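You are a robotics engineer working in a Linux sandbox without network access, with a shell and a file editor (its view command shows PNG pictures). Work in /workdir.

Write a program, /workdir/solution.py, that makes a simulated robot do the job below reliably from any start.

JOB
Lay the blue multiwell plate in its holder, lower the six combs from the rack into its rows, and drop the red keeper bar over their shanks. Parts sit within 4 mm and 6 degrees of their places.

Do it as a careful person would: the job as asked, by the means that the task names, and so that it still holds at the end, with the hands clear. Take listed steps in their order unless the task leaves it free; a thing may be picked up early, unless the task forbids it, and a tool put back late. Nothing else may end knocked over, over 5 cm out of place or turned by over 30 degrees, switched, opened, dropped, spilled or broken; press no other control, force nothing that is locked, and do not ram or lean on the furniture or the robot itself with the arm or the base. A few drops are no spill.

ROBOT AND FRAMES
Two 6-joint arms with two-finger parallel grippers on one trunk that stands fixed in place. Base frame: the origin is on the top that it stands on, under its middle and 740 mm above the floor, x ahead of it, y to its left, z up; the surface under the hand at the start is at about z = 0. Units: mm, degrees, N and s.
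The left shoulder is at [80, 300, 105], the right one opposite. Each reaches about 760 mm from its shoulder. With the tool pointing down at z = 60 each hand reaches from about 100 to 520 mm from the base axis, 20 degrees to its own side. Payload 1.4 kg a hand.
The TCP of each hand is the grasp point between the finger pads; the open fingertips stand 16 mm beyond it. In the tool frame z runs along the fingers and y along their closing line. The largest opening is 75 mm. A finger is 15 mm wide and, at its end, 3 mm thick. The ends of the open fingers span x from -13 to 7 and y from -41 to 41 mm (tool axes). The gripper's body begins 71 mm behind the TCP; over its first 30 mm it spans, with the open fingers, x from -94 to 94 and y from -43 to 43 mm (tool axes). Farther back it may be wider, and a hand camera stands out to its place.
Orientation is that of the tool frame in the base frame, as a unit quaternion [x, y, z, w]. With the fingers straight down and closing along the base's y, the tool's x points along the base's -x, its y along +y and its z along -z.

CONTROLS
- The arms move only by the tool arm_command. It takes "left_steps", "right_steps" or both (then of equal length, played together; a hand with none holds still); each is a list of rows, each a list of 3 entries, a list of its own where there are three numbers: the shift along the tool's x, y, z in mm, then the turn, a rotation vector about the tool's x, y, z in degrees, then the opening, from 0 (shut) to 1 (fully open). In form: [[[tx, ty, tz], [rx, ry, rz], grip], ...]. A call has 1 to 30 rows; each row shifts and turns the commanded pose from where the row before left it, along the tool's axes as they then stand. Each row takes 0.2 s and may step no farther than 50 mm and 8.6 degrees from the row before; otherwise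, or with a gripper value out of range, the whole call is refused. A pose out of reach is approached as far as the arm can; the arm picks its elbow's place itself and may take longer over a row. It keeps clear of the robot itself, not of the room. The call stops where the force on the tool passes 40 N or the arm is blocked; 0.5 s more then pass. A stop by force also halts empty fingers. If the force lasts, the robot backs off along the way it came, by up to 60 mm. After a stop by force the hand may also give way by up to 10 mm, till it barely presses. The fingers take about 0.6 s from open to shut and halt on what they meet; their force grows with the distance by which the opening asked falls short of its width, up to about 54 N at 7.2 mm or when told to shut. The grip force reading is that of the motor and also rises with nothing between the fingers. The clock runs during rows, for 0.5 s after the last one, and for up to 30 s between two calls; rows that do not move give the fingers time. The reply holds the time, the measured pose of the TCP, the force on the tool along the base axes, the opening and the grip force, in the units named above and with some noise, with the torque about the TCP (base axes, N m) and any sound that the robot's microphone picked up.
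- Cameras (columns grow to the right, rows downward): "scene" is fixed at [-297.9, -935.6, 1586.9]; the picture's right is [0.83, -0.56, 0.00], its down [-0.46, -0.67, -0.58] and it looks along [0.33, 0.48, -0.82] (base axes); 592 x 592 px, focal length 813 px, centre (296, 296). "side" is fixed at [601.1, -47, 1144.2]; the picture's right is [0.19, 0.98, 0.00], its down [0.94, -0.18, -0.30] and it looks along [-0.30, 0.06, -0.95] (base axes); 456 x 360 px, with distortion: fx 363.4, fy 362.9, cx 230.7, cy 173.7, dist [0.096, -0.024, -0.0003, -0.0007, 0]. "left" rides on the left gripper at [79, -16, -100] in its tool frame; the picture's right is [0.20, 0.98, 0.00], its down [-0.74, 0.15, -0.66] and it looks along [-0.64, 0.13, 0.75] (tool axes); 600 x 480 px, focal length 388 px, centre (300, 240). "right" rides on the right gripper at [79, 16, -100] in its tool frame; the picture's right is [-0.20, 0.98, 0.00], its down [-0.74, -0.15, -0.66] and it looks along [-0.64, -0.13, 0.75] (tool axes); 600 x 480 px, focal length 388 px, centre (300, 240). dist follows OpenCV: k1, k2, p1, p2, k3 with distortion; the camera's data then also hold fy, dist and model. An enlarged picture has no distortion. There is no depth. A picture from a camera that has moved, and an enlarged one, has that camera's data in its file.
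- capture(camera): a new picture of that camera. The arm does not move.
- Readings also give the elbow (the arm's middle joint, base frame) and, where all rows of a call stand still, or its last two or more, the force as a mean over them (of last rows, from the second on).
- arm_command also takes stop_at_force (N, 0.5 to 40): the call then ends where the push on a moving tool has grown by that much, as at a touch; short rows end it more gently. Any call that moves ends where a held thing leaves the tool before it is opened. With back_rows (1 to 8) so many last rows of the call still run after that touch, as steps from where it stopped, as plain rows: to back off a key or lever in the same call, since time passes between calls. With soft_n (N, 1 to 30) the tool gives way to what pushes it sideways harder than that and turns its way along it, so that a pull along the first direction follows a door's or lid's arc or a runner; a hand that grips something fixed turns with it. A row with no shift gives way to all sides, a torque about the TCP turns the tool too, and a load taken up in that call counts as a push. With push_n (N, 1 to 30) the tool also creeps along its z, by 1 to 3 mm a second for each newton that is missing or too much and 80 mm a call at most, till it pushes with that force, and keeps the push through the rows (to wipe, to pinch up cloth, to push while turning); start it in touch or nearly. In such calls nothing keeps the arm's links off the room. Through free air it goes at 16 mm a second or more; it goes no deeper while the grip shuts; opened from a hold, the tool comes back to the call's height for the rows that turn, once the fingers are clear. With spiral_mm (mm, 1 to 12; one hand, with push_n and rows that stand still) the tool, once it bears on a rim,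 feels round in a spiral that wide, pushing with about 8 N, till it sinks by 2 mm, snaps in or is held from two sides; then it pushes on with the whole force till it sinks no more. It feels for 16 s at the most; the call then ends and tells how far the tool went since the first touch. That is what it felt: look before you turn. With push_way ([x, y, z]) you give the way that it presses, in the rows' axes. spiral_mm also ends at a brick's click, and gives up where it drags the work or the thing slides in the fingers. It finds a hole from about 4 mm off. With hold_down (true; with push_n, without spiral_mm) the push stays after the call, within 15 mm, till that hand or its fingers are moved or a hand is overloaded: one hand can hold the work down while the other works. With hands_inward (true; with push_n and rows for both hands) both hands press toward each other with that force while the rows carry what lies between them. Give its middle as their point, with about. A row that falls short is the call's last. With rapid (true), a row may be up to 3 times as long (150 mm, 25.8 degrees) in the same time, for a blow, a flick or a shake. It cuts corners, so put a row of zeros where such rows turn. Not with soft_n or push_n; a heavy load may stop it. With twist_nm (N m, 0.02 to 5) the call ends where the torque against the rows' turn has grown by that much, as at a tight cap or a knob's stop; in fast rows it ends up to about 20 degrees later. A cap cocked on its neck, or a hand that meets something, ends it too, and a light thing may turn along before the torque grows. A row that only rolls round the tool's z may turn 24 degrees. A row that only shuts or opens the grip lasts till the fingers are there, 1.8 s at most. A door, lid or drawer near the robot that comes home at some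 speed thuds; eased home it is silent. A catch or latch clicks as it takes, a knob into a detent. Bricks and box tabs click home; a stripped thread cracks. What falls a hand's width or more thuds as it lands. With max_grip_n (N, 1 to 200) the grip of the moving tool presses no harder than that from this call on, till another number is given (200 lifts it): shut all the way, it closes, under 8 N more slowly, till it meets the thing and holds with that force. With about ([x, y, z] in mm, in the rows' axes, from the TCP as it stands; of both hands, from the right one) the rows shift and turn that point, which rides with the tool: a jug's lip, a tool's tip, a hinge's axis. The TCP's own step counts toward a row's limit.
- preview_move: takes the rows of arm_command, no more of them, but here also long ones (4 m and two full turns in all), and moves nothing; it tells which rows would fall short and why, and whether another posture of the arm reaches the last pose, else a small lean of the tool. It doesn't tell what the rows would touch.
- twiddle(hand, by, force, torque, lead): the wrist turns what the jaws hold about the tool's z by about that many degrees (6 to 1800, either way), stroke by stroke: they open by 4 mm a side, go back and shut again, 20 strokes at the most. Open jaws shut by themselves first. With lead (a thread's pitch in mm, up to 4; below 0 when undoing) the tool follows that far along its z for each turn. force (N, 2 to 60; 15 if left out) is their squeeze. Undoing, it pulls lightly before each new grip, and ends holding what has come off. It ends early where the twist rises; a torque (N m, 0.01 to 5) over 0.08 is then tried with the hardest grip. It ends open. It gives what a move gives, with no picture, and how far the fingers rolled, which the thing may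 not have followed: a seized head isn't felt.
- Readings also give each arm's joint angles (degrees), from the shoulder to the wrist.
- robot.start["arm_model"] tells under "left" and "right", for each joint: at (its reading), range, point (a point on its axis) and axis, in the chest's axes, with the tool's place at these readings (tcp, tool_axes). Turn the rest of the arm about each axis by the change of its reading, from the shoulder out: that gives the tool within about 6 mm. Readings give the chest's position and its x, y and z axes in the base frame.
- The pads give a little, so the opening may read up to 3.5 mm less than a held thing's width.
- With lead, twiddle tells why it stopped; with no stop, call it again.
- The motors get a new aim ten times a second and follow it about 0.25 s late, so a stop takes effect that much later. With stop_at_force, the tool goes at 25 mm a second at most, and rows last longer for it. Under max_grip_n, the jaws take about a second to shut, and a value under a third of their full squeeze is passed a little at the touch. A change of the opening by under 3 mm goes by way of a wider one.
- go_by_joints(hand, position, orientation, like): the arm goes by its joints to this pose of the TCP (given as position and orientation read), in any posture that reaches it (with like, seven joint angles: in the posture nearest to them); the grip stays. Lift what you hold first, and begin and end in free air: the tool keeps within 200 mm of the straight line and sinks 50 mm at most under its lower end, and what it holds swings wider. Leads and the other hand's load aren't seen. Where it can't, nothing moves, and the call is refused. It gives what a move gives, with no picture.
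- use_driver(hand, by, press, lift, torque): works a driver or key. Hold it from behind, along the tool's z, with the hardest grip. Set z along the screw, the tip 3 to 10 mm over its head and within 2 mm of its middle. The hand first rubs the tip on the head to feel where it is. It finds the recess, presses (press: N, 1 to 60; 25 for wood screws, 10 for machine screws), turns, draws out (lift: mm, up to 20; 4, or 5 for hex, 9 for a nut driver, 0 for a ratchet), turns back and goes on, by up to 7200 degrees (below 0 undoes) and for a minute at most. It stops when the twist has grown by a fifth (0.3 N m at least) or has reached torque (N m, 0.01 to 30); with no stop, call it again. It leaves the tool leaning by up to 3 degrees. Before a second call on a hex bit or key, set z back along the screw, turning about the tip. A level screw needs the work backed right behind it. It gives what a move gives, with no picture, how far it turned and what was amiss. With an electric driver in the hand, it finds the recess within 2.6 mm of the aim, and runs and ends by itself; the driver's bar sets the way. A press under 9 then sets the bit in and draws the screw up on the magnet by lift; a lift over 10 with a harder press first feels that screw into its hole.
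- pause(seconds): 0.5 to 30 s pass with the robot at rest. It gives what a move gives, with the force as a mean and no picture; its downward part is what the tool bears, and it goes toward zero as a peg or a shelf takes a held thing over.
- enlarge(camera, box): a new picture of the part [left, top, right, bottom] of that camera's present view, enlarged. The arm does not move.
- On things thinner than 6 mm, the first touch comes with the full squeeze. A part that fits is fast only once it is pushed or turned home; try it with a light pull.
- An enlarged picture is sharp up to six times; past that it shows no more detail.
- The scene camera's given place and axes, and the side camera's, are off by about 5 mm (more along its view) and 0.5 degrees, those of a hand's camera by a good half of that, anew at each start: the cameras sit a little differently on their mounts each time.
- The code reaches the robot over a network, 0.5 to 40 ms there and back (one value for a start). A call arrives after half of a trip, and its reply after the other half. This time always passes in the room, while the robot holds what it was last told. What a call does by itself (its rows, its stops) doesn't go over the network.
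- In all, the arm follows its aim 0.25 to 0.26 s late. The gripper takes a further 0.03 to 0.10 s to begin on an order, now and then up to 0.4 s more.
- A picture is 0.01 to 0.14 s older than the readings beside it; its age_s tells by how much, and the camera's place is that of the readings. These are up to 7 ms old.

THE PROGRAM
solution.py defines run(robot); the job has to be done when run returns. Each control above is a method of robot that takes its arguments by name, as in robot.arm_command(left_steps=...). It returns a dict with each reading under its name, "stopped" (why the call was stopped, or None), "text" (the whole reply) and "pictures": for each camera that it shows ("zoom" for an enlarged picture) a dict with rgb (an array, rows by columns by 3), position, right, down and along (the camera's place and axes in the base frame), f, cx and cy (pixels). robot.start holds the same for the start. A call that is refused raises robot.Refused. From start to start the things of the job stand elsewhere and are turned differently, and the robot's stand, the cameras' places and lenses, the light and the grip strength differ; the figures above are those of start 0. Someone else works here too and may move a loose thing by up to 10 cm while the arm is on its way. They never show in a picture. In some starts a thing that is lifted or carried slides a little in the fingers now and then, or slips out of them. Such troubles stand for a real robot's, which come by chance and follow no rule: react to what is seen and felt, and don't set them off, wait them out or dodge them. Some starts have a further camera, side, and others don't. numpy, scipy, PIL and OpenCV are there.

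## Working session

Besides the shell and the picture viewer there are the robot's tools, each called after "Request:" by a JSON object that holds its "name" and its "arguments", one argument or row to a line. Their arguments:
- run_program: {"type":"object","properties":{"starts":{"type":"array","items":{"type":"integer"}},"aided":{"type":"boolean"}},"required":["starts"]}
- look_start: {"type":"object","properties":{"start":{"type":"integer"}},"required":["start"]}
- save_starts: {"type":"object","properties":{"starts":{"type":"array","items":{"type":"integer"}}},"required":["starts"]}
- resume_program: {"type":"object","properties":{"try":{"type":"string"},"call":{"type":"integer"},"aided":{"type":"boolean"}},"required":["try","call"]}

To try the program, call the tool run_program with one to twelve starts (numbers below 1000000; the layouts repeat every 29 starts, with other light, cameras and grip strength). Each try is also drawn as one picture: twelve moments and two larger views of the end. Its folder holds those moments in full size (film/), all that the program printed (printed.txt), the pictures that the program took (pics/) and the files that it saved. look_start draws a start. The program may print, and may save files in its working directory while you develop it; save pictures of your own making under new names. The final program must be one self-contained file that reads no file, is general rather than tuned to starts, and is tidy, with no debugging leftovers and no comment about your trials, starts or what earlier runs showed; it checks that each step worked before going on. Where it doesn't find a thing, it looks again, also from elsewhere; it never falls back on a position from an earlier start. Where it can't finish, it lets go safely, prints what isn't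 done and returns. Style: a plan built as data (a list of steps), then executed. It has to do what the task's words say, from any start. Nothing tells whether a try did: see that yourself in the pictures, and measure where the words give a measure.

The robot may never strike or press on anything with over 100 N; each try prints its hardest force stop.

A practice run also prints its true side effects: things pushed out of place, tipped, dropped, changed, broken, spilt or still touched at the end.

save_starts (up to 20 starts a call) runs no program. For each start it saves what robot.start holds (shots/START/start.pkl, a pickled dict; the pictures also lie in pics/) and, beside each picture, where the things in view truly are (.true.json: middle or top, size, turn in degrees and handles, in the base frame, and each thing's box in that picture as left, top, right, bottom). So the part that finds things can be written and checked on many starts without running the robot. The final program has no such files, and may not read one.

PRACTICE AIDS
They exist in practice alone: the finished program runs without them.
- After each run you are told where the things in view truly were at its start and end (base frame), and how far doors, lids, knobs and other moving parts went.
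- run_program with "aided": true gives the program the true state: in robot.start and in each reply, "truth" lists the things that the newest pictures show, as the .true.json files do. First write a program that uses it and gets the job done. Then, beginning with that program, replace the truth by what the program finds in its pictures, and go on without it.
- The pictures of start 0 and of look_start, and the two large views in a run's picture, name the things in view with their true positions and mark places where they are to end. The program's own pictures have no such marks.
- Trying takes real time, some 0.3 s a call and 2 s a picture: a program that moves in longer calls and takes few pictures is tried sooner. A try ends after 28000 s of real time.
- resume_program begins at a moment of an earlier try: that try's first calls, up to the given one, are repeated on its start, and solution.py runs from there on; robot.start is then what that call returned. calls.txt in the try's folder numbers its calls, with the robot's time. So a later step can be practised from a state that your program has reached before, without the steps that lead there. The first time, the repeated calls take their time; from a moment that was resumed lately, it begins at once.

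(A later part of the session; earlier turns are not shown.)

Request:
{"name": "run_program", "arguments": {
  "starts": [7,16,19,29,30,31,32,33,34,35,39,40],
  "aided": true
}}

```text
start 7: the program ran to its end; ended at 195 s after 144 calls; force stops 0; side effects: none; picture: runs/016_start7/film.png
truly, at the start (base frame, mm): blue multiwell plate middle [300.0, -374.0, 44.0], turned -94.0 degrees; slim pipette comb middle [367.0, 136.0, 81.0], turned 16.0 degrees; slim pipette comb middle [356.0, 176.0, 81.0], turned 16.0 degrees; slim pipette comb middle [344.0, 217.0, 81.0], turned 16.0 degrees; slim pipette comb middle [333.0, 257.0, 81.0], turned 16.0 degrees; slim pipette comb middle [322.0, 298.0, 81.0], turned 16.0 degrees; slim pipette comb middle [310.0, 338.0, 81.0], turned 16.0 degrees; keeper bar middle [329.0, -543.0, 7.0], turned 103.0 degrees; six-row rack middle [339.0, 235.0, 23.0], turned 16.0 degrees; rest block middle [300.0, -374.0, 17.0], turned -94.0 degrees; plate case middle [588.0, 353.0, 43.0], turned -91.0 degrees; tube case middle [588.0, -497.0, 43.0], turned -88.0 degrees; leaflet middle [595.0, -58.0, 142.0], turned -90.0 degrees
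truly, at the end (base frame, mm): blue multiwell plate middle [257.0, -71.0, 86.0], turned -90.0 degrees; slim pipette comb middle [334.0, -71.0, 79.0], turned -90.0 degrees; slim pipette comb middle [358.0, 191.0, 115.0], turned 18.0 degrees; slim pipette comb middle [344.0, 217.0, 81.0], turned 16.0 degrees; slim pipette comb middle [333.0, 257.0, 81.0], turned 16.0 degrees; slim pipette comb middle [322.0, 298.0, 81.0], turned 16.0 degrees; slim pipette comb middle [310.0, 338.0, 81.0], turned 16.0 degrees; keeper bar middle [329.0, -543.0, 7.0], turned 103.0 degrees; rest block middle [300.0, -374.0, 17.0], turned -94.0 degrees; six-row rack middle [339.0, 235.0, 23.0], turned 16.0 degrees
!!!!! step 4 call 94: the comb 2 isn't to be seen over the holder
!!!!! step 4 call 100: the comb 2 isn't to be seen over the holder
!!!!! step 4 call 132: the comb 2 isn't where it was
!!!!! step 4 call 141: the comb 2 isn't where it was
Not done: lower comb 2 into its row; lower comb 3 into its row; lower comb 4 into its row; lower comb 5 into its row; lower comb 6 into its row; drop the keeper bar over the shanks; take the hands clear

start 16: the program ran to its end; ended at 414 s after 344 calls; force stops 0; side effects: none; picture: runs/016_start16/film.png
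truly, at the start (base frame, mm): blue multiwell plate middle [320.0, -317.0, 44.0], turned -91.0 degrees; slim pipette comb middle [243.0, 189.0, 81.0], turned -16.0 degrees; slim pipette comb middle [255.0, 229.0, 81.0], turned -16.0 degrees; slim pipette comb middle [268.0, 273.0, 81.0], turned -16.0 degrees; slim pipette comb middle [279.0, 313.0, 81.0], turned -16.0 degrees; slim pipette comb middle [290.0, 353.0, 81.0], turned -16.0 degrees; slim pipette comb middle [301.0, 390.0, 81.0], turned -16.0 degrees; keeper bar middle [228.0, -549.0, 7.0], turned -156.0 degrees; six-row rack middle [272.0, 291.0, 23.0], turned -16.0 degrees; rest block middle [320.0, -317.0, 17.0], turned -91.0 degrees; tube case middle [588.0, -497.0, 43.0], turned -89.0 degrees; leaflet middle [569.0, -48.0, 142.0], turned -84.0 degrees; plate case middle [588.0, 353.0, 43.0], turned -92.0 degrees
truly, at the end (base frame, mm): blue multiwell plate middle [258.0, -73.0, 86.0], turned -90.0 degrees; slim pipette comb middle [334.0, -74.0, 79.0], turned -90.0 degrees; slim pipette comb middle [304.0, -74.0, 79.0], turned -90.0 degrees; slim pipette comb middle [273.0, -74.0, 79.0], turned -90.0 degrees; slim pipette comb middle [243.0, -74.0, 79.0], turned -90.0 degrees; slim pipette comb middle [213.0, -74.0, 79.0], turned -90.0 degrees; slim pipette comb middle [183.0, -73.0, 79.0], turned -90.0 degrees; keeper bar middle [258.0, -74.0, 127.0], turned -91.0 degrees; rest block middle [320.0, -317.0, 17.0], turned -91.0 degrees; six-row rack middle [272.0, 291.0, 23.0], turned -16.0 degrees
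!!!!! step 9 call 300: the keeper bar isn't where it was
Done: plate, six combs and keeper bar are in place.

start 19: the program ran to its end; ended at 419 s after 327 calls; force stops 0; side effects: none; picture: runs/016_start19/film.png
truly, at the start (base frame, mm): blue multiwell plate middle [310.0, -348.0, 44.0], turned -86.0 degrees; slim pipette comb middle [362.0, 200.0, 81.0], turned 28.0 degrees; slim pipette comb middle [344.0, 233.0, 81.0], turned 28.0 degrees; slim pipette comb middle [323.0, 274.0, 81.0], turned 28.0 degrees; slim pipette comb middle [304.0, 312.0, 81.0], turned 28.0 degrees; slim pipette comb middle [283.0, 348.0, 81.0], turned 28.0 degrees; slim pipette comb middle [264.0, 385.0, 81.0], turned 28.0 degrees; keeper bar middle [319.0, -509.0, 7.0], turned -113.0 degrees; rest block middle [310.0, -348.0, 17.0], turned -86.0 degrees; six-row rack middle [314.0, 291.0, 23.0], turned 28.0 degrees; plate case middle [638.0, 353.0, 43.0], turned -91.0 degrees; leaflet middle [601.0, -75.0, 142.0], turned -89.0 degrees; tube case middle [638.0, -497.0, 43.0], turned -88.0 degrees
truly, at the end (base frame, mm): blue multiwell plate middle [308.0, -72.0, 86.0], turned -90.0 degrees; slim pipette comb middle [385.0, -72.0, 79.0], turned -90.0 degrees; slim pipette comb middle [355.0, -72.0, 79.0], turned -90.0 degrees; slim pipette comb middle [325.0, -72.0, 79.0], turned -90.0 degrees; slim pipette comb middle [294.0, -73.0, 79.0], turned -90.0 degrees; slim pipette comb middle [264.0, -73.0, 79.0], turned -90.0 degrees; slim pipette comb middle [233.0, -74.0, 79.0], turned -90.0 degrees; keeper bar middle [309.0, -72.0, 127.0], turned -90.0 degrees; rest block middle [310.0, -348.0, 17.0], turned -86.0 degrees; six-row rack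 middle [314.0, 291.0, 23.0], turned 28.0 degrees
!!!!! step 9 call 278: the keeper bar isn't where it was
Done: plate, six combs and keeper bar are in place.

start 29: the program ran to its end; ended at 383 s after 305 calls; force stops 0; side effects: none; picture: runs/016_start29/film.png
truly, at the start (base frame, mm): blue multiwell plate middle [284.0, -337.0, 44.0], turned -52.0 degrees; slim pipette comb middle [426.0, 188.0, 81.0], turned 2.0 degrees; slim pipette comb middle [424.0, 230.0, 81.0], turned 2.0 degrees; slim pipette comb middle [422.0, 272.0, 81.0], turned 2.0 degrees; slim pipette comb middle [421.0, 314.0, 81.0], turned 2.0 degrees; slim pipette comb middle [419.0, 356.0, 81.0], turned 2.0 degrees; slim pipette comb middle [417.0, 398.0, 81.0], turned 2.0 degrees; keeper bar middle [235.0, -504.0, 7.0], turned 66.0 degrees; six-row rack middle [422.0, 291.0, 23.0], turned 2.0 degrees; rest block middle [284.0, -337.0, 17.0], turned -52.0 degrees; tube case middle [638.0, -447.0, 43.0], turned -89.0 degrees; plate case middle [638.0, 403.0, 43.0], turned -91.0 degrees; leaflet middle [645.0, 13.0, 142.0], turned -88.0 degrees
truly, at the end (base frame, mm): blue multiwell plate middle [309.0, -22.0, 86.0], turned -90.0 degrees; slim pipette comb middle [386.0, -21.0, 79.0], turned -90.0 degrees; slim pipette comb middle [355.0, -21.0, 79.0], turned -90.0 degrees; slim pipette comb middle [325.0, -22.0, 79.0], turned -90.0 degrees; slim pipette comb middle [295.0, -22.0, 79.0], turned -90.0 degrees; slim pipette comb middle [264.0, -22.0, 79.0], turned -90.0 degrees; slim pipette comb middle [234.0, -22.0, 79.0], turned -90.0 degrees; keeper bar middle [310.0, -21.0, 127.0], turned 90.0 degrees; rest block middle [284.0, -337.0, 17.0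], turned -52.0 degrees; six-row rack middle [422.0, 291.0, 23.0], turned 2.0 degrees
Done: plate, six combs and keeper bar are in place.

start 30: the program ran to its end; ended at 369 s after 309 calls; force stops 0; side effects: none; picture: runs/016_start30/film.png
truly, at the start (base frame, mm): blue multiwell plate middle [405.0, -284.0, 44.0], turned -77.0 degrees; slim pipette comb middle [364.0, 199.0, 81.0], turned -9.0 degrees; slim pipette comb middle [371.0, 244.0, 81.0], turned -9.0 degrees; slim pipette comb middle [377.0, 283.0, 81.0], turned -9.0 degrees; slim pipette comb middle [384.0, 327.0, 81.0], turned -9.0 degrees; slim pipette comb middle [390.0, 369.0, 81.0], turned -9.0 degrees; slim pipette comb middle [396.0, 411.0, 81.0], turned -9.0 degrees; keeper bar middle [449.0, -497.0, 7.0], turned -165.0 degrees; rest block middle [405.0, -284.0, 17.0], turned -77.0 degrees; six-row rack middle [380.0, 305.0, 23.0], turned -9.0 degrees; tube case middle [638.0, -447.0, 43.0], turned -89.0 degrees; leaflet middle [630.0, -83.0, 142.0], turned -89.0 degrees; plate case middle [638.0, 403.0, 43.0], turned -91.0 degrees
truly, at the end (base frame, mm): blue multiwell plate middle [309.0, -23.0, 86.0], turned -90.0 degrees; slim pipette comb middle [386.0, -23.0, 79.0], turned -90.0 degrees; slim pipette comb middle [355.0, -23.0, 79.0], turned -90.0 degrees; slim pipette comb middle [325.0, -23.0, 79.0], turned -90.0 degrees; slim pipette comb middle [295.0, -23.0, 79.0], turned -90.0 degrees; slim pipette comb middle [264.0, -23.0, 79.0], turned -90.0 degrees; slim pipette comb middle [234.0, -23.0, 79.0], turned -90.0 degrees; keeper bar middle [311.0, -23.0, 127.0], turned -90.0 degrees; rest block middle [405.0, -284.0, 17.0], turned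 -77.0 degrees; six-row rack middle [380.0, 305.0, 23.0], turned -9.0 degrees
Done: plate, six combs and keeper bar are in place.

start 31: the program ran to its end; ended at 410 s after 370 calls; force stops 0; side effects: none; picture: runs/016_start31/film.png
truly, at the start (base frame, mm): blue multiwell plate middle [297.0, -258.0, 44.0], turned -110.0 degrees; slim pipette comb middle [335.0, 192.0, 81.0], turned -25.0 degrees; slim pipette comb middle [353.0, 230.0, 81.0], turned -25.0 degrees; slim pipette comb middle [371.0, 269.0, 81.0], turned -25.0 degrees; slim pipette comb middle [388.0, 307.0, 81.0], turned -25.0 degrees; slim pipette comb middle [406.0, 345.0, 81.0], turned -25.0 degrees; slim pipette comb middle [424.0, 383.0, 81.0], turned -25.0 degrees; keeper bar middle [375.0, -457.0, 7.0], turned 36.0 degrees; rest block middle [297.0, -258.0, 17.0], turned -110.0 degrees; six-row rack middle [379.0, 286.0, 23.0], turned -25.0 degrees; tube case middle [638.0, -447.0, 43.0], turned -89.0 degrees; leaflet middle [642.0, 0.0, 142.0], turned -89.0 degrees; plate case middle [638.0, 403.0, 43.0], turned -91.0 degrees
truly, at the end (base frame, mm): blue multiwell plate middle [309.0, -22.0, 86.0], turned -90.0 degrees; slim pipette comb middle [386.0, -22.0, 79.0], turned -90.0 degrees; slim pipette comb middle [355.0, -22.0, 79.0], turned -90.0 degrees; slim pipette comb middle [325.0, -22.0, 79.0], turned -90.0 degrees; slim pipette comb middle [295.0, -22.0, 79.0], turned -90.0 degrees; slim pipette comb middle [263.0, -22.0, 79.0], turned -89.0 degrees; slim pipette comb middle [234.0, -22.0, 79.0], turned -90.0 degrees; keeper bar middle [309.0, -22.0, 127.0], turned 90.0 degrees; rest block middle [297.0, -258.0, 17.0], turned -110.0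 degrees; six-row rack middle [379.0, 286.0, 23.0], turned -25.0 degrees
!!!!! step 3 call 93: the comb 1 won't line up with its place
Done: plate, six combs and keeper bar are in place.

start 32: the program ran to its end; ended at 140 s after 111 calls; force stops 0; side effects: none; picture: runs/016_start32/film.png
truly, at the start (base frame, mm): blue multiwell plate middle [348.0, -333.0, 44.0], turned -101.0 degrees; slim pipette comb middle [311.0, 138.0, 81.0], turned 5.0 degrees; slim pipette comb middle [307.0, 179.0, 81.0], turned 5.0 degrees; slim pipette comb middle [303.0, 217.0, 81.0], turned 5.0 degrees; slim pipette comb middle [299.0, 263.0, 81.0], turned 5.0 degrees; slim pipette comb middle [296.0, 305.0, 81.0], turned 5.0 degrees; slim pipette comb middle [291.0, 347.0, 81.0], turned 5.0 degrees; keeper bar middle [332.0, -527.0, 7.0], turned -35.0 degrees; six-row rack middle [301.0, 240.0, 23.0], turned 5.0 degrees; rest block middle [348.0, -333.0, 17.0], turned -101.0 degrees; leaflet middle [576.0, -140.0, 142.0], turned -90.0 degrees; plate case middle [588.0, 353.0, 43.0], turned -91.0 degrees; tube case middle [588.0, -497.0, 43.0], turned -88.0 degrees
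truly, at the end (base frame, mm): blue multiwell plate middle [342.0, -332.0, 44.0], turned -102.0 degrees; slim pipette comb middle [231.0, 90.0, 82.0], turned -11.0 degrees; slim pipette comb middle [239.0, 131.0, 82.0], turned -11.0 degrees; slim pipette comb middle [246.0, 173.0, 82.0], turned -11.0 degrees; slim pipette comb middle [255.0, 214.0, 81.0], turned -11.0 degrees; slim pipette comb middle [262.0, 255.0, 81.0], turned -11.0 degrees; slim pipette comb middle [269.0, 294.0, 81.0], turned -11.0 degrees; keeper bar middle [332.0, -527.0, 7.0], turned -35.0 degrees; six-row rack middle [250.0, 191.0, 24.0], turned -11.0 degrees; rest block middle [348.0, -333.0, 17.0], turned -101.0 degrees; leaflet middle [576.0, -140.0, 142.0], turned -90.0 degrees
!!!!! step 2 call 31: the holder isn't to be seen from the lookout
!!!!! step 2 call 37: the holder isn't to be seen from the lookout
!!!!! step 2 call 80: the holder isn't to be seen from the lookout
!!!!! step 2 call 92: the holder isn't to be seen from the lookout
Not done: lay the plate in its holder; lower comb 1 into its row; lower comb 2 into its row; lower comb 3 into its row; lower comb 4 into its row; lower comb 5 into its row; lower comb 6 into its row; drop the keeper bar over the shanks; take the hands clear

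start 33: the program ran to its end; ended at 378 s after 303 calls; force stops 0; side effects: none; picture: runs/016_start33/film.png
truly, at the start (base frame, mm): blue multiwell plate middle [330.0, -283.0, 44.0], turned -94.0 degrees; slim pipette comb middle [316.0, 228.0, 81.0], turned 12.0 degrees; slim pipette comb middle [306.0, 268.0, 81.0], turned 12.0 degrees; slim pipette comb middle [297.0, 310.0, 81.0], turned 12.0 degrees; slim pipette comb middle [288.0, 350.0, 81.0], turned 12.0 degrees; slim pipette comb middle [279.0, 391.0, 81.0], turned 12.0 degrees; slim pipette comb middle [270.0, 432.0, 81.0], turned 12.0 degrees; keeper bar middle [475.0, -382.0, 7.0], turned -8.0 degrees; rest block middle [330.0, -283.0, 17.0], turned -94.0 degrees; six-row rack middle [293.0, 328.0, 23.0], turned 12.0 degrees; plate case middle [638.0, 403.0, 43.0], turned -91.0 degrees; tube case middle [638.0, -447.0, 43.0], turned -89.0 degrees; leaflet middle [581.0, -34.0, 142.0], turned -88.0 degrees
truly, at the end (base frame, mm): blue multiwell plate middle [308.0, -22.0, 86.0], turned -90.0 degrees; slim pipette comb middle [385.0, -22.0, 79.0], turned -90.0 degrees; slim pipette comb middle [355.0, -22.0, 79.0], turned -90.0 degrees; slim pipette comb middle [323.0, -23.0, 79.0], turned -90.0 degrees; slim pipette comb middle [294.0, -23.0, 79.0], turned -90.0 degrees; slim pipette comb middle [263.0, -23.0, 79.0], turned -90.0 degrees; slim pipette comb middle [232.0, -22.0, 79.0], turned -90.0 degrees; keeper bar middle [309.0, -22.0, 127.0], turned 90.0 degrees; rest block middle [330.0, -283.0, 17.0], turned -94.0 degrees; six-row rack middle [293.0, 328.0, 23.0], turned 12.0 degrees; leaflet middle [581.0, -34.0, 142.0], turned -88.0 degrees
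Done: plate, six combs and keeper bar are in place.

start 34: the program ran to its end; ended at 404 s after 347 calls; force stops 0; side effects: none; picture: runs/016_start34/film.png
truly, at the start (base frame, mm): blue multiwell plate middle [308.0, -291.0, 44.0], turned -128.0 degrees; slim pipette comb middle [345.0, 169.0, 81.0], turned -15.0 degrees; slim pipette comb middle [355.0, 210.0, 81.0], turned -15.0 degrees; slim pipette comb middle [366.0, 251.0, 81.0], turned -15.0 degrees; slim pipette comb middle [377.0, 291.0, 81.0], turned -15.0 degrees; slim pipette comb middle [387.0, 332.0, 81.0], turned -15.0 degrees; slim pipette comb middle [398.0, 372.0, 81.0], turned -15.0 degrees; keeper bar middle [321.0, -471.0, 7.0], turned -86.0 degrees; six-row rack middle [371.0, 269.0, 23.0], turned -15.0 degrees; rest block middle [308.0, -291.0, 17.0], turned -128.0 degrees; tube case middle [638.0, -447.0, 43.0], turned -89.0 degrees; leaflet middle [641.0, -94.0, 142.0], turned -91.0 degrees; plate case middle [638.0, 403.0, 43.0], turned -91.0 degrees
truly, at the end (base frame, mm): blue multiwell plate middle [309.0, -22.0, 86.0], turned -90.0 degrees; slim pipette comb middle [385.0, -22.0, 79.0], turned -90.0 degrees; slim pipette comb middle [355.0, -23.0, 79.0], turned -90.0 degrees; slim pipette comb middle [325.0, -23.0, 79.0], turned -90.0 degrees; slim pipette comb middle [295.0, -23.0, 79.0], turned -90.0 degrees; slim pipette comb middle [265.0, -23.0, 79.0], turned -90.0 degrees; slim pipette comb middle [234.0, -23.0, 79.0], turned -90.0 degrees; keeper bar middle [310.0, -23.0, 127.0], turned -90.0 degrees; rest block middle [308.0, -291.0, 17.0], turned -128.0 degrees; six-row rack middle [371.0, 269.0, 23.0], turned -15.0 degrees
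Done: plate, six combs and keeper bar are in place.

start 35: the program ran to its end; ended at 399 s after 341 calls; force stops 0; side effects: none; picture: runs/016_start35/film.png
truly, at the start (base frame, mm): blue multiwell plate middle [251.0, -346.0, 44.0], turned -73.0 degrees; slim pipette comb middle [313.0, 134.0, 81.0], turned -16.0 degrees; slim pipette comb middle [325.0, 174.0, 81.0], turned -16.0 degrees; slim pipette comb middle [335.0, 211.0, 81.0], turned -16.0 degrees; slim pipette comb middle [348.0, 255.0, 81.0], turned -16.0 degrees; slim pipette comb middle [359.0, 295.0, 81.0], turned -16.0 degrees; slim pipette comb middle [371.0, 335.0, 81.0], turned -16.0 degrees; keeper bar middle [289.0, -554.0, 7.0], turned -155.0 degrees; six-row rack middle [342.0, 233.0, 23.0], turned -16.0 degrees; rest block middle [251.0, -346.0, 17.0], turned -73.0 degrees; leaflet middle [585.0, -75.0, 142.0], turned -93.0 degrees; tube case middle [588.0, -497.0, 43.0], turned -89.0 degrees; plate case middle [588.0, 353.0, 43.0], turned -91.0 degrees
truly, at the end (base frame, mm): blue multiwell plate middle [258.0, -72.0, 86.0], turned -90.0 degrees; slim pipette comb middle [334.0, -74.0, 79.0], turned -90.0 degrees; slim pipette comb middle [304.0, -73.0, 79.0], turned -90.0 degrees; slim pipette comb middle [274.0, -73.0, 79.0], turned -90.0 degrees; slim pipette comb middle [244.0, -73.0, 79.0], turned -90.0 degrees; slim pipette comb middle [213.0, -72.0, 79.0], turned -90.0 degrees; slim pipette comb middle [183.0, -73.0, 79.0], turned -90.0 degrees; keeper bar middle [259.0, -73.0, 127.0], turned -90.0 degrees; rest block middle [251.0, -346.0, 17.0], turned -73.0 degrees; six-row rack middle [342.0, 233.0, 23.0], turned -16.0 degrees
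Done: plate, six combs and keeper bar are in place.

start 39: the program ran to its end; ended at 365 s after 299 calls; force stops 0; side effects: none; picture: runs/016_start39/film.png
truly, at the start (base frame, mm): blue multiwell plate middle [301.0, -364.0, 44.0], turned -102.0 degrees; slim pipette comb middle [243.0, 178.0, 81.0], turned -22.0 degrees; slim pipette comb middle [260.0, 216.0, 81.0], turned -22.0 degrees; slim pipette comb middle [274.0, 256.0, 81.0], turned -22.0 degrees; slim pipette comb middle [288.0, 291.0, 81.0], turned -22.0 degrees; slim pipette comb middle [305.0, 331.0, 81.0], turned -22.0 degrees; slim pipette comb middle [322.0, 372.0, 81.0], turned -22.0 degrees; keeper bar middle [333.0, -550.0, 7.0], turned -48.0 degrees; rest block middle [301.0, -364.0, 17.0], turned -102.0 degrees; six-row rack middle [282.0, 273.0, 23.0], turned -22.0 degrees; plate case middle [588.0, 353.0, 43.0], turned -92.0 degrees; leaflet middle [553.0, -111.0, 142.0], turned -97.0 degrees; tube case middle [588.0, -497.0, 43.0], turned -89.0 degrees
truly, at the end (base frame, mm): blue multiwell plate middle [258.0, -73.0, 86.0], turned -90.0 degrees; slim pipette comb middle [335.0, -74.0, 79.0], turned -90.0 degrees; slim pipette comb middle [305.0, -73.0, 79.0], turned -90.0 degrees; slim pipette comb middle [274.0, -74.0, 79.0], turned -90.0 degrees; slim pipette comb middle [244.0, -74.0, 79.0], turned -90.0 degrees; slim pipette comb middle [214.0, -74.0, 79.0], turned -90.0 degrees; slim pipette comb middle [183.0, -74.0, 79.0], turned -90.0 degrees; keeper bar middle [259.0, -74.0, 127.0], turned -90.0 degrees; rest block middle [301.0, -364.0, 17.0], turned -102.0 degrees; six-row rack middle [282.0, 273.0, 23.0], turned -22.0 degrees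; leaflet middle [553.0, -111.0, 142.0], turned -97.0 degrees
Done: plate, six combs and keeper bar are in place.

start 40: the program ran to its end; ended at 382 s after 318 calls; force stops 0; side effects: none; picture: runs/016_start40/film.png
truly, at the start (base frame, mm): blue multiwell plate middle [303.0, -363.0, 44.0], turned -72.0 degrees; slim pipette comb middle [382.0, 157.0, 81.0], turned 4.0 degrees; slim pipette comb middle [378.0, 199.0, 81.0], turned 4.0 degrees; slim pipette comb middle [375.0, 241.0, 81.0], turned 4.0 degrees; slim pipette comb middle [372.0, 283.0, 81.0], turned 4.0 degrees; slim pipette comb middle [369.0, 325.0, 81.0], turned 4.0 degrees; slim pipette comb middle [365.0, 367.0, 81.0], turned 4.0 degrees; keeper bar middle [444.0, -514.0, 7.0], turned -85.0 degrees; six-row rack middle [374.0, 260.0, 23.0], turned 4.0 degrees; rest block middle [303.0, -363.0, 17.0], turned -72.0 degrees; tube case middle [638.0, -447.0, 43.0], turned -89.0 degrees; leaflet middle [617.0, -40.0, 142.0], turned -83.0 degrees; plate case middle [638.0, 403.0, 43.0], turned -92.0 degrees
truly, at the end (base frame, mm): blue multiwell plate middle [308.0, -23.0, 86.0], turned -90.0 degrees; slim pipette comb middle [385.0, -23.0, 79.0], turned -90.0 degrees; slim pipette comb middle [354.0, -23.0, 79.0], turned -90.0 degrees; slim pipette comb middle [324.0, -24.0, 79.0], turned -90.0 degrees; slim pipette comb middle [293.0, -24.0, 79.0], turned -90.0 degrees; slim pipette comb middle [263.0, -22.0, 79.0], turned -90.0 degrees; slim pipette comb middle [233.0, -23.0, 79.0], turned -90.0 degrees; keeper bar middle [309.0, -23.0, 127.0], turned -90.0 degrees; rest block middle [303.0, -363.0, 17.0], turned -72.0 degrees; six-row rack middle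 [374.0, 260.0, 23.0], turned 4.0 degrees
Done: plate, six combs and keeper bar are in place.
```

```bash
cd /workdir; sed -n '/step 4 /,$p' runs/016_start7/debug.txt | cut -c1-180 | head -75 | tail -58; sed -n '/step 2 /,/!!!!!/p' runs/016_start32/debug.txt | cut -c1-180 | tail -24
```

```text
 88 t=114.3 l at [341.1 181.9 140.5] miss [ 0.3 -0.3 -0.5 -0.2 -0.1  0.1] gap 15.2 F [-1.9, -0.9, 0.6]  
 89 t=117.0 l at [340.7 182.2 244.4] miss [-1.1  2.8  2.1  0.1 -0.1  0. ] gap 15.2 F [-0.4, 0.7, -2.9]  
   fit 090_left: comb 2 73/0.54 | cam 
      comb 2 [340.8 188.2 109.9 | 3.2 0.8 15.8] truth off [-13.1   6.5  -5.3] yaw -0.2 tilt 2
   seek comb 2 in 090_left: 101/0.52 [344.1 190.1 99.9 | 3.3 9.6 16.7] off [  1.3   6.8 -12.    0.4  10.2   0.4] 0.7s
 91 t=124.6 l at [271.3 -39.  255. ] miss [-2.9  3.5  4.2 -0.2 -0.   0. ] gap 15.2 F [-1.8, 1.0, -3.9]  
   fit 092_left: comb 2 93/0.57 | cam 
      comb 2 [262.7 -73.2 121.0 | -4.1 -4.0 -90.2] truth off [ -8.  -13.2  -6.4] yaw 0.8 tilt 11
   seek comb 2 in 092_left: 121/0.61 [264.2 -56.8 122.6 | -3.2 11.1 -89.7] off [-5.9 12.1  8.6 11.2  3.2  0.7] 0.5s
   fit 093_right: holder 194/0.79 | cam [ 0.1  0.2 -0.3 -0.   0.  -0. ]
      right error [-0.4 -0.4  1.7  2.7 -0.8 -2.6  6.4 -1.7]
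   seek comb 2 in 093_right: 56/0.27 [257.3 -47.2 138.5 | 1.2 7.6 -83.8] off [-6.9  9.6 15.9 -3.2 -4.6  5.2] 0.5s
   fit 093_right: comb 2 46/0.23 | cam 
   fit 094_zoom: comb 2 9/0.16 | cam 
      comb 2 [254.1 -46.2 137.9 | -0.5 7.4 -81.4] truth off [-19.8  -0.3  10.3] yaw 9.6 tilt 11
!!!!! step 4 call 94: the comb 2 isn't to be seen over the holder
Trouble: the comb 2 isn't to be seen over the holder
 95 t=126.9 r at [ 142.6 -230.5  215. ] miss [ 0.1  0.3 -1.   0.1 -0.1  0.2] gap 74.8 F [-1.3, -0.1, -1.8]  
===== step 4 lower comb 2 into its row (after call 95)
   fit 096_left: comb 2 116/0.59 | cam 
      comb 2 [260.9 -53.8 123.2 | -5.0 11.6 -89.7] truth off [ -8.6 -13.4  -5.6] yaw 1.3 tilt 11
   seek comb 2 in 096_left: 116/0.59 [260.9 -53.7 123.2 | -5.0 11.7 -89.7] off [-3.3  3.   0.5  0.6  1.8  0.4] 0.8s
 97 t=129.1 l at [271.  -27.1 237.1] miss [-1.9  2.9  2.   0.5  0.6  0.2] gap 15.2 F [1.0, -1.7, 0.2]  
   fit 098_left: comb 2 123/0.64 | cam 
      comb 2 [270.2 -62.3 110.4 | -0.7 2.1 -89.7] truth off [ -9.  -11.9  -3.6] yaw 3.3 tilt 21
   seek comb 2 in 098_left: 119/0.62 [269.7 -62.0 110.4 | -0.9 2.1 -89.7] off [-0.1  5.9 -1.   1.5  0.2  0.2] 0.7s
   fit 099_right: holder 181/0.80 | cam [-0.3  0.2  0.4 -0.1  0.1  0.2]
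      right error [-0.3 -0.3  1.6  2.8 -0.8 -2.7  6.1 -1.1]
   seek comb 2 in 099_right: 81/0.29 [278.1 -73.2 121.3 | 0.2 -5.3 -89.0] off [  7.9 -10.9  10.8  -7.4  -1.    0.8] 1.2s
   fit 099_right: comb 2 81/0.28 | cam 
   fit 100_zoom: comb 2 5/0.09 | cam 
      comb 2 [275.7 -75.9 121.8 | 0.4 -5.3 -90.1] truth off [ -4.8 -16.2   7.5] yaw 2.9 tilt 21
!!!!! step 4 call 100: the comb 2 isn't to be seen over the holder
Trouble: the comb 2 isn't to be seen over the holder
101 t=131.6 l at [271.4 -28.8 235.6] miss [-1.7  2.7  1.4  0.7  0.2 -0.1] gap 15.2 F [0.7, -1.6, -0.4]  
102 t=132.6 l at [271.3 -28.9 235.5] miss [-1.8  2.7  1.3  0.6  0.3 -0.2] gap 15.2 F [0.2, -0.6, -1.0]  
103 t=134.1 l at [240.4  17.2 237.3] miss [ 0.8 -0.4  3.1 -0.2 -0.5 -0.3] gap 15.2 F [0.7, 0.1, -1.0]  
104 t=135.6 l at [205.5  67.6 236.1] miss [-1.1  2.6  1.8  0.4  0.  -0.4] gap 15.2 F [1.8, -0.4, -0.9]  
105 t=137.1 l at [174.9 114.5 234.7] miss [ 0.6  3.8  0.3  0.8  0.1 -0. ] gap 15.2 F [0.5, -0.2, -2.1]  
106 t=138.7 l at [168.5 134.3 230.9] miss [ 0.5  4.2 -3.5  1.2  0.3 -0. ] gap 15.2 F [1.3, 0.3, -3.3]  
107 t=140.9 l at [160.9 142.7 235.2] miss [ 1.3  2.2  0.8  0.3 -0.4 -0. ] gap 15.2 F [2.8, 0.8, -5.1]  
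108 t=142.4 l at [208.8 137.4 235. ] miss [ 1.   5.2  0.6  0.5 -0.7  0.4] gap 15.2 F [-0.3, 0.8, -3.4]  
109 t=143.9 l at [257.7 127.6 236.7] miss [-0.1  3.8  2.3  0.8 -0.2 -0.1] gap 15.2 F [1.0, -0.8, -3.8]  
110 t=145.5 l at [309.3 117.5 237.2] miss [-0.3  2.1  2.8  0.2 -0.2 -0.1] gap 15.2 F [-1.1, 1.3, -3.9]  
111 t=147.0 l at [305.1 172.1 238.5] miss [ 0.1  3.   4.1  0.8 -0.5  0.3] gap 15.2 F [-0.3, -1.4, -2.5]  
112 t=148.5 l at [308.9 174.4 196. ] miss [ 4.9  1.9 18.7 -0.6 -3.1  1. ] gap 15.0 F [1.8, -0.8, 2.9]  
113 t=149.4 l at [309.9 173.7 195.6] miss [ 5.6  2.1 18.2 -0.7 -3.1  1. ] gap 15.0 F [-0.4, -0.1, 1.7]  
114 t=150.4 l at [311.6 172.2 194.3] miss [ 7.3  0.6 17.  -1.2 -3.9  1.3] gap 15.2 F [0.0, -0.2, 5.9]  
115 t=151.3 l at [311.8 171.5 193.3] miss [ 7.5 -0.1 16.  -1.4 -3.8  1.3] gap 15.2 F [0.0, 1.2, 6.6]  
116 t=152.2 l at [313.1 171.5 192.4] miss [ 8.8 -0.1 15.1 -1.6 -4.   1.7] gap 15.2 F [0.9, 1.6, 8.2]  
117 t=153.1 l at [314.8 170.5 191.6] miss [10.5 -1.1 14.3 -1.2 -4.5  2.1] gap 15.2 F [0.8, 0.1, 8.4]  
118 t=154.1 l at [315.1 170.6 191.4] miss [10.8 -1.  14.1 -1.3 -4.5  2. ] gap 15.2 F [1.3, -0.1, 8.4]  
119 t=155.6 l at [324.5 170.3 186.5] miss [20.2 -1.3 34.2 -2.4 -8.8  3.7] gap 15.2 F [3.4, -0.3, 13.0]  
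120 t=156.5 l at [330.5 170.5 191.2] miss [ 4.8  0.4 -0.1  0.9 -1.   1.2] gap 15.2 F [2.6, 1.2, 7.9]  
121 t=158.0 l at [321.3 172.  167.4] miss [ -4.3   1.9 -23.9   3.    3.6  -0.6] gap 22.6 F [0.7, 0.3, 1.2]  
122 t=159.7 l at [318.2 170.3 196.6] miss [ -7.4   0.2 -34.7   4.    5.9  -1.4] gap 22.6 F [0.0, 2.9, -2.5]  
123 t=161.5 l at [317.7 169.6 218.1] miss [-0.5 -0.7 -6.9  0.5  1.3 -0.4] gap 22.6 F [1.1, 0.7, -0.6]  
124 t=164.5 l at [116.1  87.4 223.8] miss [ 2.8 -1.9 -2.2 -0.3 -0.2  0.4] gap 75.0 F [0.6, -0.5, -1.2]  
 84 t=105.4 r at [276.1 -70.3 134.8] miss [ 0.5 -0.9  0.8  0.2 -0.2 -0.1] gap 20.3 F [-0.7, -0.5, -1.4]  
   fit 085_right: plate 179/0.73 | cam 
      plate [264.6 -70.6 111.2 | 0.3 -0.0 -89.6] truth off [6.6 1.4 0.7] yaw 0.4 tilt 0
   seek plate in 085_right: 181/0.74 [264.6 -70.6 111.2 | 0.3 -0.0 -89.6] off [-0.6 -0.2  0.4 -0.2 -0.1 -0. ] 0.6s
   fit 086_left: holder 156/0.60 | cam [ 0.1 -0.   0.1  0.   0.   0. ]
      left error [-0.8  0.   0.6  1.2 -0.3  1.8  2.5  1.8]
   seek plate in 086_left: 124/0.91 [263.2 -69.7 110.9 | 0.0 0.1 -89.4] off [-1.4  0.9 -0.3  0.1  0.3  0.1] 0.4s
   fit 086_left: plate 123/0.91 | cam 
   fit 087_zoom: plate 168/0.71 | cam 
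      plate [263.9 -70.0 110.8 | 0.3 -0.0 -89.3] truth off [5.9 2.  0.3] yaw 0.7 tilt 0
   fit 085_right: holder 0/0.00 | cam [0. 0. 0. 0. 0. 0.]
   fit 086_left: holder 155/0.60, plate 124/0.91 | cam [ 0.1  0.1 -0.1 -0.  -0.  -0. ]
   fit 087_zoom: holder 181/0.84, plate 169/0.72 | cam [ 0.2  0.  -0.3  0.   0.  -0. ]
   fit 085_right: holder 0/0.00, plate 179/0.73 | cam [ 0.  0. -0. -0. -0. -0.]
      right error [ 0.8 -0.3  0.1 -1.8  0.9 -3.1  0.1  4.5]
 88 t=107.8 r at [276.8 -70.2 120.7] miss [ 1.3 -0.7  2.7  0.  -0.3 -0.1] gap 20.3 F [0.1, 1.7, 1.6]  
 89 t=108.8 r at [276.5 -69.4 119.2] miss [ 1.   0.1  1.2  0.4 -0.2 -0.1] gap 20.3 F [-0.4, 1.3, -0.6]  
 90 t=109.7 r at [276.2 -69.2 119.2] miss [ 0.7  0.3  1.2  0.3 -0.2  0. ] gap 20.3 F [-0.3, 0.1, -0.8]  
   fit 091_right: plate 165/0.67 | cam 
      plate [264.5 -69.8 95.6 | 0.2 0.2 -89.4] truth off [5.5 2.1 0.1] yaw 0.6 tilt 0
   seek plate in 091_right: 165/0.67 [264.5 -69.8 95.6 | 0.2 0.2 -89.4] off [-0.9 -0.6  0.4 -0.1 -0.  -0. ] 0.5s
   fit 092_left: holder 136/0.56 | cam [-0.1  0.  -0.1  0.  -0.  -0. ]
   seek holder in 092_left: 136/0.56 [264.6 -69.6 76.0 | 0.0 0.0 0.6] off [ 0.  0. -0.  0.  0.  0.] 0.5s
!!!!! step 2 call 92: the holder isn't to be seen from the lookout
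```

```bash
cd /workdir; ls runs/016_start7 | grep 'o_09'; ls runs/016_start32 | grep 'o_0[23]'
```

```text
o_090_left.jpg
o_090_left_sc.jpg
o_092_left.jpg
o_092_left_sc.jpg
o_093_right.jpg
o_093_right_sc.jpg
o_094_zoom.jpg
o_096_left.jpg
o_096_left_sc.jpg
o_098_left.jpg
o_098_left_sc.jpg
o_099_right.jpg
o_099_right_sc.jpg
o_023_right.jpg
o_023_right_sp.jpg
o_025_right.jpg
o_025_right_sp.jpg
o_026_left.jpg
o_026_left_sp.jpg
o_027_zoom.jpg
o_030_right.jpg
o_030_right_sp.jpg
o_031_left.jpg
o_031_left_sh.jpg
o_034_right.jpg
o_034_right_sp.jpg
o_036_right.jpg
o_036_right_sp.jpg
o_037_left.jpg
o_037_left_sh.jpg
```

```bash
cd /workdir && wc -l src/* && cat src/10_geom.py src/20_shapes.py src/30_parts.py
```

```text
   75 src/10_geom.py
  102 src/20_shapes.py
   74 src/30_parts.py
  228 src/40_view.py
  181 src/50_arm.py
  477 src/60_job.py
   33 src/90_run.py
 1170 total
import cv2
import numpy as np
from numpy.lib.stride_tricks import sliding_window_view
from scipy.linalg import block_diag
from scipy.sparse.csgraph import dijkstra
from scipy.spatial import ConvexHull, cKDTree
from scipy.spatial.transform import Rotation

inv = np.linalg.inv
norm = np.linalg.norm


# ---------------------------------------------------------------- poses (4 x 4, mm and degrees)

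def pose(p=(0, 0, 0), rotvec=(0, 0, 0)):
    T = np.eye(4)
    T[:3, :3] = cv2.Rodrigues(np.radians(np.array(rotvec, float)))[0]
    T[:3, 3] = p
    return T


def level(x, y, z, yaw=0.0):
    return pose((x, y, z), (0, 0, yaw))


def shifted(T, x=0.0, y=0.0, z=0.0):
    return pose((x, y, z)) @ T


def tool_pose(p, heading, lean):
    """Fingers down, their tips swung out by `lean` toward the compass direction `heading`."""
    return level(*p, heading) @ pose(rotvec=(0, 180 - lean, 0))


def apply(T, points):
    return np.asarray(points, float) @ T[:3, :3].T + T[:3, 3]


def turn_of(T):
    return np.degrees(cv2.Rodrigues(T[:3, :3])[0].ravel())


def yaw_of(T):
    return np.degrees(np.arctan2(T[1, 0], T[0, 0]))


def tilt_of(T):
    return np.degrees(np.arccos(np.clip(T[2, 2], -1, 1)))


def wrap(angle, period=360.0):
    return (angle + period / 2) % period - period / 2


def between(A, B):
    """Shift and turn (six numbers, common axes) that take pose A to pose B."""
    return np.r_[B[:3, 3] - A[:3, 3], turn_of(B @ inv(A))]


def moved(T, step):
    """Pose T shifted by step[:3] and turned about its own origin by step[3:], in common axes."""
    out = pose(rotvec=step[3:]) @ T
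    out[:3, 3] = T[:3, 3] + step[:3]
    return out


def levelled(T, z):
    return level(T[0, 3], T[1, 3], z, yaw_of(T))


def facing(T, heading):
    """Every part looks the same after half a turn: the one of its two poses whose yaw is nearer the heading."""
    return T if abs(wrap(yaw_of(T) - heading)) <= 90 else T @ level(0, 0, 0, 180)


# ---------------------------------------------------------------- outlines of solids

DARK, BLUE, WELL, RED, BRIGHT, CREAM, ANY = range(7)


class Solid:
    """A convex body. It hides what lies behind it; with a look, its outline is also sought in pictures.

    A capped body has another one lying on its top face; at the `joined` values along `axis` it goes on unbroken.
    """

    def __init__(self, corners, look=None, capped=False, joined=(), axis=2, spacing=5.0):
        hull = ConvexHull(np.array(corners, float))
        self.corners = hull.points[hull.vertices]
        self.centre = self.corners.mean(0)
        self.radius = norm(self.corners - self.centre, axis=1).max()
        self.planes = np.unique(hull.equations.round(5), axis=0)
        self.look, self.capped, self.spacing = look, capped, spacing
        rows = []
        for i, neighbours in enumerate(hull.neighbors if look is not None else []):
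            for k, j in enumerate(neighbours):
                n1, n2 = hull.equations[[i, j], :3]
                a, b = hull.points[np.delete(hull.simplices[i], k)]
                if j > i and n1 @ n2 < 0.9999 and not (a[axis] == b[axis] and a[axis] in joined):
                    rows += [np.r_[p, d, n1, n2] for p, d in dots_along(a, b, spacing)]
        self.edges = np.array(rows).reshape(-1, 4, 3)

    def outline(self, eye):
        p, d, n1, n2 = self.edges.transpose(1, 0, 2)
        front = [(((eye - p) * n).sum(1) > 0) & ~(self.capped & (n[:, 2] > 0.99)) for n in (n1, n2)]
        keep = front[0] != front[1]
        n = np.where(front[0][:, None], n1, n2)[keep]
        inward = np.cross(n, d[keep])
        inward *= np.sign(((self.centre - p[keep]) * inward).sum(1))[:, None]
        return p[keep], d[keep], inward


class Rim:
    """A flat closed line on a face; seen from outside, the look lies on its left."""

    def __init__(self, corners, look, normal=(0, 0, 1), spacing=5.0):
        corners = np.array(corners, float)
        rows = [np.r_[p, d] for a, b in zip(corners, np.roll(corners, -1, 0)) for p, d in dots_along(a, b, spacing)]
        self.p, self.d = np.array(rows).reshape(-1, 2, 3).transpose(1, 0, 2)
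        self.look, self.normal = look, np.array(normal, float)

    def outline(self, eye):
        ray = eye - self.p
        keep = ray @ self.normal > 0.2 * norm(ray, axis=1)
        return self.p[keep], self.d[keep], np.cross(self.normal, self.d[keep])


def dots_along(a, b, spacing):
    count = max(1, round(norm(b - a) / spacing))
    return [(a + (b - a) * (i + 0.5) / count, (b - a) / norm(b - a)) for i in range(count)]


def box(x0, x1, y0, y1, z0, z1):
    return [(x, y, z) for x in (x0, x1) for y in (y0, y1) for z in (z0, z1)]


def circle(x, y, z, radius, count=16):
    a = (np.arange(count) + 0.5) * 2 * np.pi / count
    return [(x + radius * c, y + radius * s, z) for c, s in zip(np.cos(a), np.sin(a))]


def rod(a, b, radius):
    ball = [p for z in (-0.6, 0.6) for p in circle(0, 0, z * radius, 0.9 * radius, 8)]
    return np.vstack([np.add(end, ball) for end in (a, b)])


def hole(centre, radius, look, normal=(0, 0, 1), count=10):
    """A round opening or spot in a face that has the given look."""
    across = np.cross(normal, (1, 0, 0))
    ring = np.array(circle(0, 0, 0, radius / np.cos(np.pi / count), count))[::-1]
    return Rim(np.array(centre) + ring[:, :1] * (1, 0, 0) + ring[:, 1:2] * across, look, normal, spacing=99)


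def placed(solids, T):
    return [Solid(apply(T, s.corners), s.look, s.capped, spacing=s.spacing) for s in solids]


def hidden(points, eye, solids):
    """Which points the solids hide from the eye (all in the solids' frame)."""
    out = np.zeros(len(points), bool)
    ray = points - eye
    length = norm(ray, axis=1)
    ray = ray / length[:, None]
    for solid in solids:
        if not isinstance(solid, Solid):
            continue
        along = ray @ (solid.centre - eye)
        near = np.flatnonzero(~out & (norm(solid.centre - eye) ** 2 - along ** 2 < solid.radius ** 2))
        slope = ray[near] @ solid.planes[:, :3].T
        height = solid.planes[:, :3] @ eye + solid.planes[:, 3] + 0.15
        reach = -height / np.where(np.abs(slope) < 1e-9, 1e-9, slope)
        enter = np.where(slope < 0, reach, 0).max(1)
        leave = np.where(slope >= 0, reach, 1e9).min(1)
        out[near] = (enter < leave) & (enter < length[near])
    return out


# ---------------------------------------------------------------- the parts

WELL_PITCH, ROW_PITCH, RACK_PITCH = 28.3, 30.25, 42.0
RIM_Z, REST_Z, RAIL_Z, RACK_FLOOR_Z, RACK_TOP_Z = 17.3, 35.0, 76.0, 8.0, 46.0
SIX, SEVEN = np.arange(-2.5, 3), np.arange(-3, 4)


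def slab(half_x, half_y, z0, z1, radius):
    return [(x + np.sign(x) * (half_x - radius), y + np.sign(y) * (half_y - radius), z)
            for x, y, _ in circle(0, 0, 0, radius) for z in (z0, z1)]


def plate_shape():
    """Origin in the middle of the underside, x along the rows."""
    wells = [hole((WELL_PITCH * i, ROW_PITCH * j, RIM_Z), 8.15, WELL, count=8) for i in SEVEN for j in SIX]
    notch = [(u * x, y, z) for u in (-1, 1) for x, y in ((101, 0), (115, 14.5)) for z in (0, 3)]
    half = np.array([p for p in slab(115, 101.15, 0, 3, 14) if p[1] > 0] + notch)
    sheet = [Solid(half * (1, v, 1), BLUE, joined=(0,), axis=1, spacing=3.5) for v in (-1, 1)]
    return sheet + [Solid(box(-93, 93, -84, 84, 3, 16))] + wells


def holder_shape():
    """Origin midway between the rails' tops, x along the rails."""
    shape = [Solid(box(-113.35, 113.35, -127.2, 127.2, -73.15, -71.75), BRIGHT, spacing=10)]
    section = ((0, 0), (12.15, 0), (12.15, 4.6), (8, 11), (0, 11))
    for v in (-1, 1):
        shape.append(Solid(box(-113.8, 113.8, 103.25 * v, 127.6 * v, -7.4, 0), ANY, spacing=10))
        for u in (-1, 1):
            shape += [Solid([(u * x, v * (127.6 - w), z) for x in (65, 113.8) for w, z in section], DARK, spacing=4),
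                      Solid([(u * (113.8 - w), v * y, z) for y in (102.8, 115.45) for w, z in section], DARK, spacing=4),
                      Solid(circle(84.4 * u, 115.9 * v, -71.75, 6.5) + circle(84.4 * u, 115.9 * v, -7.4, 6.5), ANY,
                            joined=(-7.4,), spacing=10)]
    return shape


def comb_shape():
    """Origin on the shank's axis, level with the pipette tips; x along the comb."""
    shape = [Solid(box(-98.75, 98.75, -11.8, 11.8, 93, 104.6), DARK, capped=True),
             Solid(box(-98.75, 98.75, -11.8, 11.8, 104.6, 107.9), ANY, spacing=8),
             Solid(box(-44.2, 44.2, -10.7, 10.7, 107.9, 114), CREAM, spacing=4),
             Solid(circle(0, 0, 114, 7.9) + circle(0, 0, 141, 7.9) + circle(0, 0, 146, 4.7), ANY, spacing=3),
             Rim(circle(0, 0, 146, 4.7, 10), ANY)]
    shape += [Rim(circle(x, 0, 108.4, 3.5, 8), ANY) for x in (-87.9, -64, 64, 87.9)]
    for x in WELL_PITCH * SEVEN:
        shape += [hole((x, 12.2 * v, 98.3), 2.3, DARK, (0, v, 0), 6) for v in (-1, 1)]
        shape += [Solid(circle(x, 0, 0, 1.5, 12) + circle(x, 0, 2.5, 4.1, 12) + circle(x, 0, 14, 4.1, 12), ANY,
                        joined=(0, 2.5, 14), spacing=6),
                  Solid(circle(x, 0, 27, 6.8, 12) + circle(x, 0, 85, 6.8, 12), ANY, joined=(27, 85), spacing=15)]
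    return shape


def rack_shape():
    """Origin in the middle of the foot, x along the rows."""
    return [Solid(slab(106, 126, 38, RACK_TOP_Z, 8), BRIGHT, spacing=8), Solid(box(-106, 106, -126, 126, 0, 38))]


def bar_shape():
    """Origin in the middle of the underside, x along the bar."""
    holes = [hole((x, 0, 14), 8.7, ANY, count=14) for x in ROW_PITCH * SIX]
    return [Solid(box(-93, 93, -16, 16, 0, 14), RED, spacing=4)] + holes


def finger_shape(gap):
    """Both fingers in the tool frame."""
    shape = []
    for v in (-1, 1):
        tip, pad, root = ([(x, v * (gap / 2 + y), z) for x, y in ((front, 0), (back, 0), (front, thick), (back, thin))]
                          for z, front, back, thick, thin in ((14.6, 5.6, -5.8, 2.8, 2.8), (-11.4, 5.7, -26.3, 7.3, 5),
                                                              (-51.4, 7.4, -47.7, 22.4, 12)))
        shape += [Solid(tip + pad, DARK, joined=(-11.4,), spacing=2),
                  Solid(pad + root, DARK, joined=(-11.4, -51.4), spacing=3)]
    return shape
```

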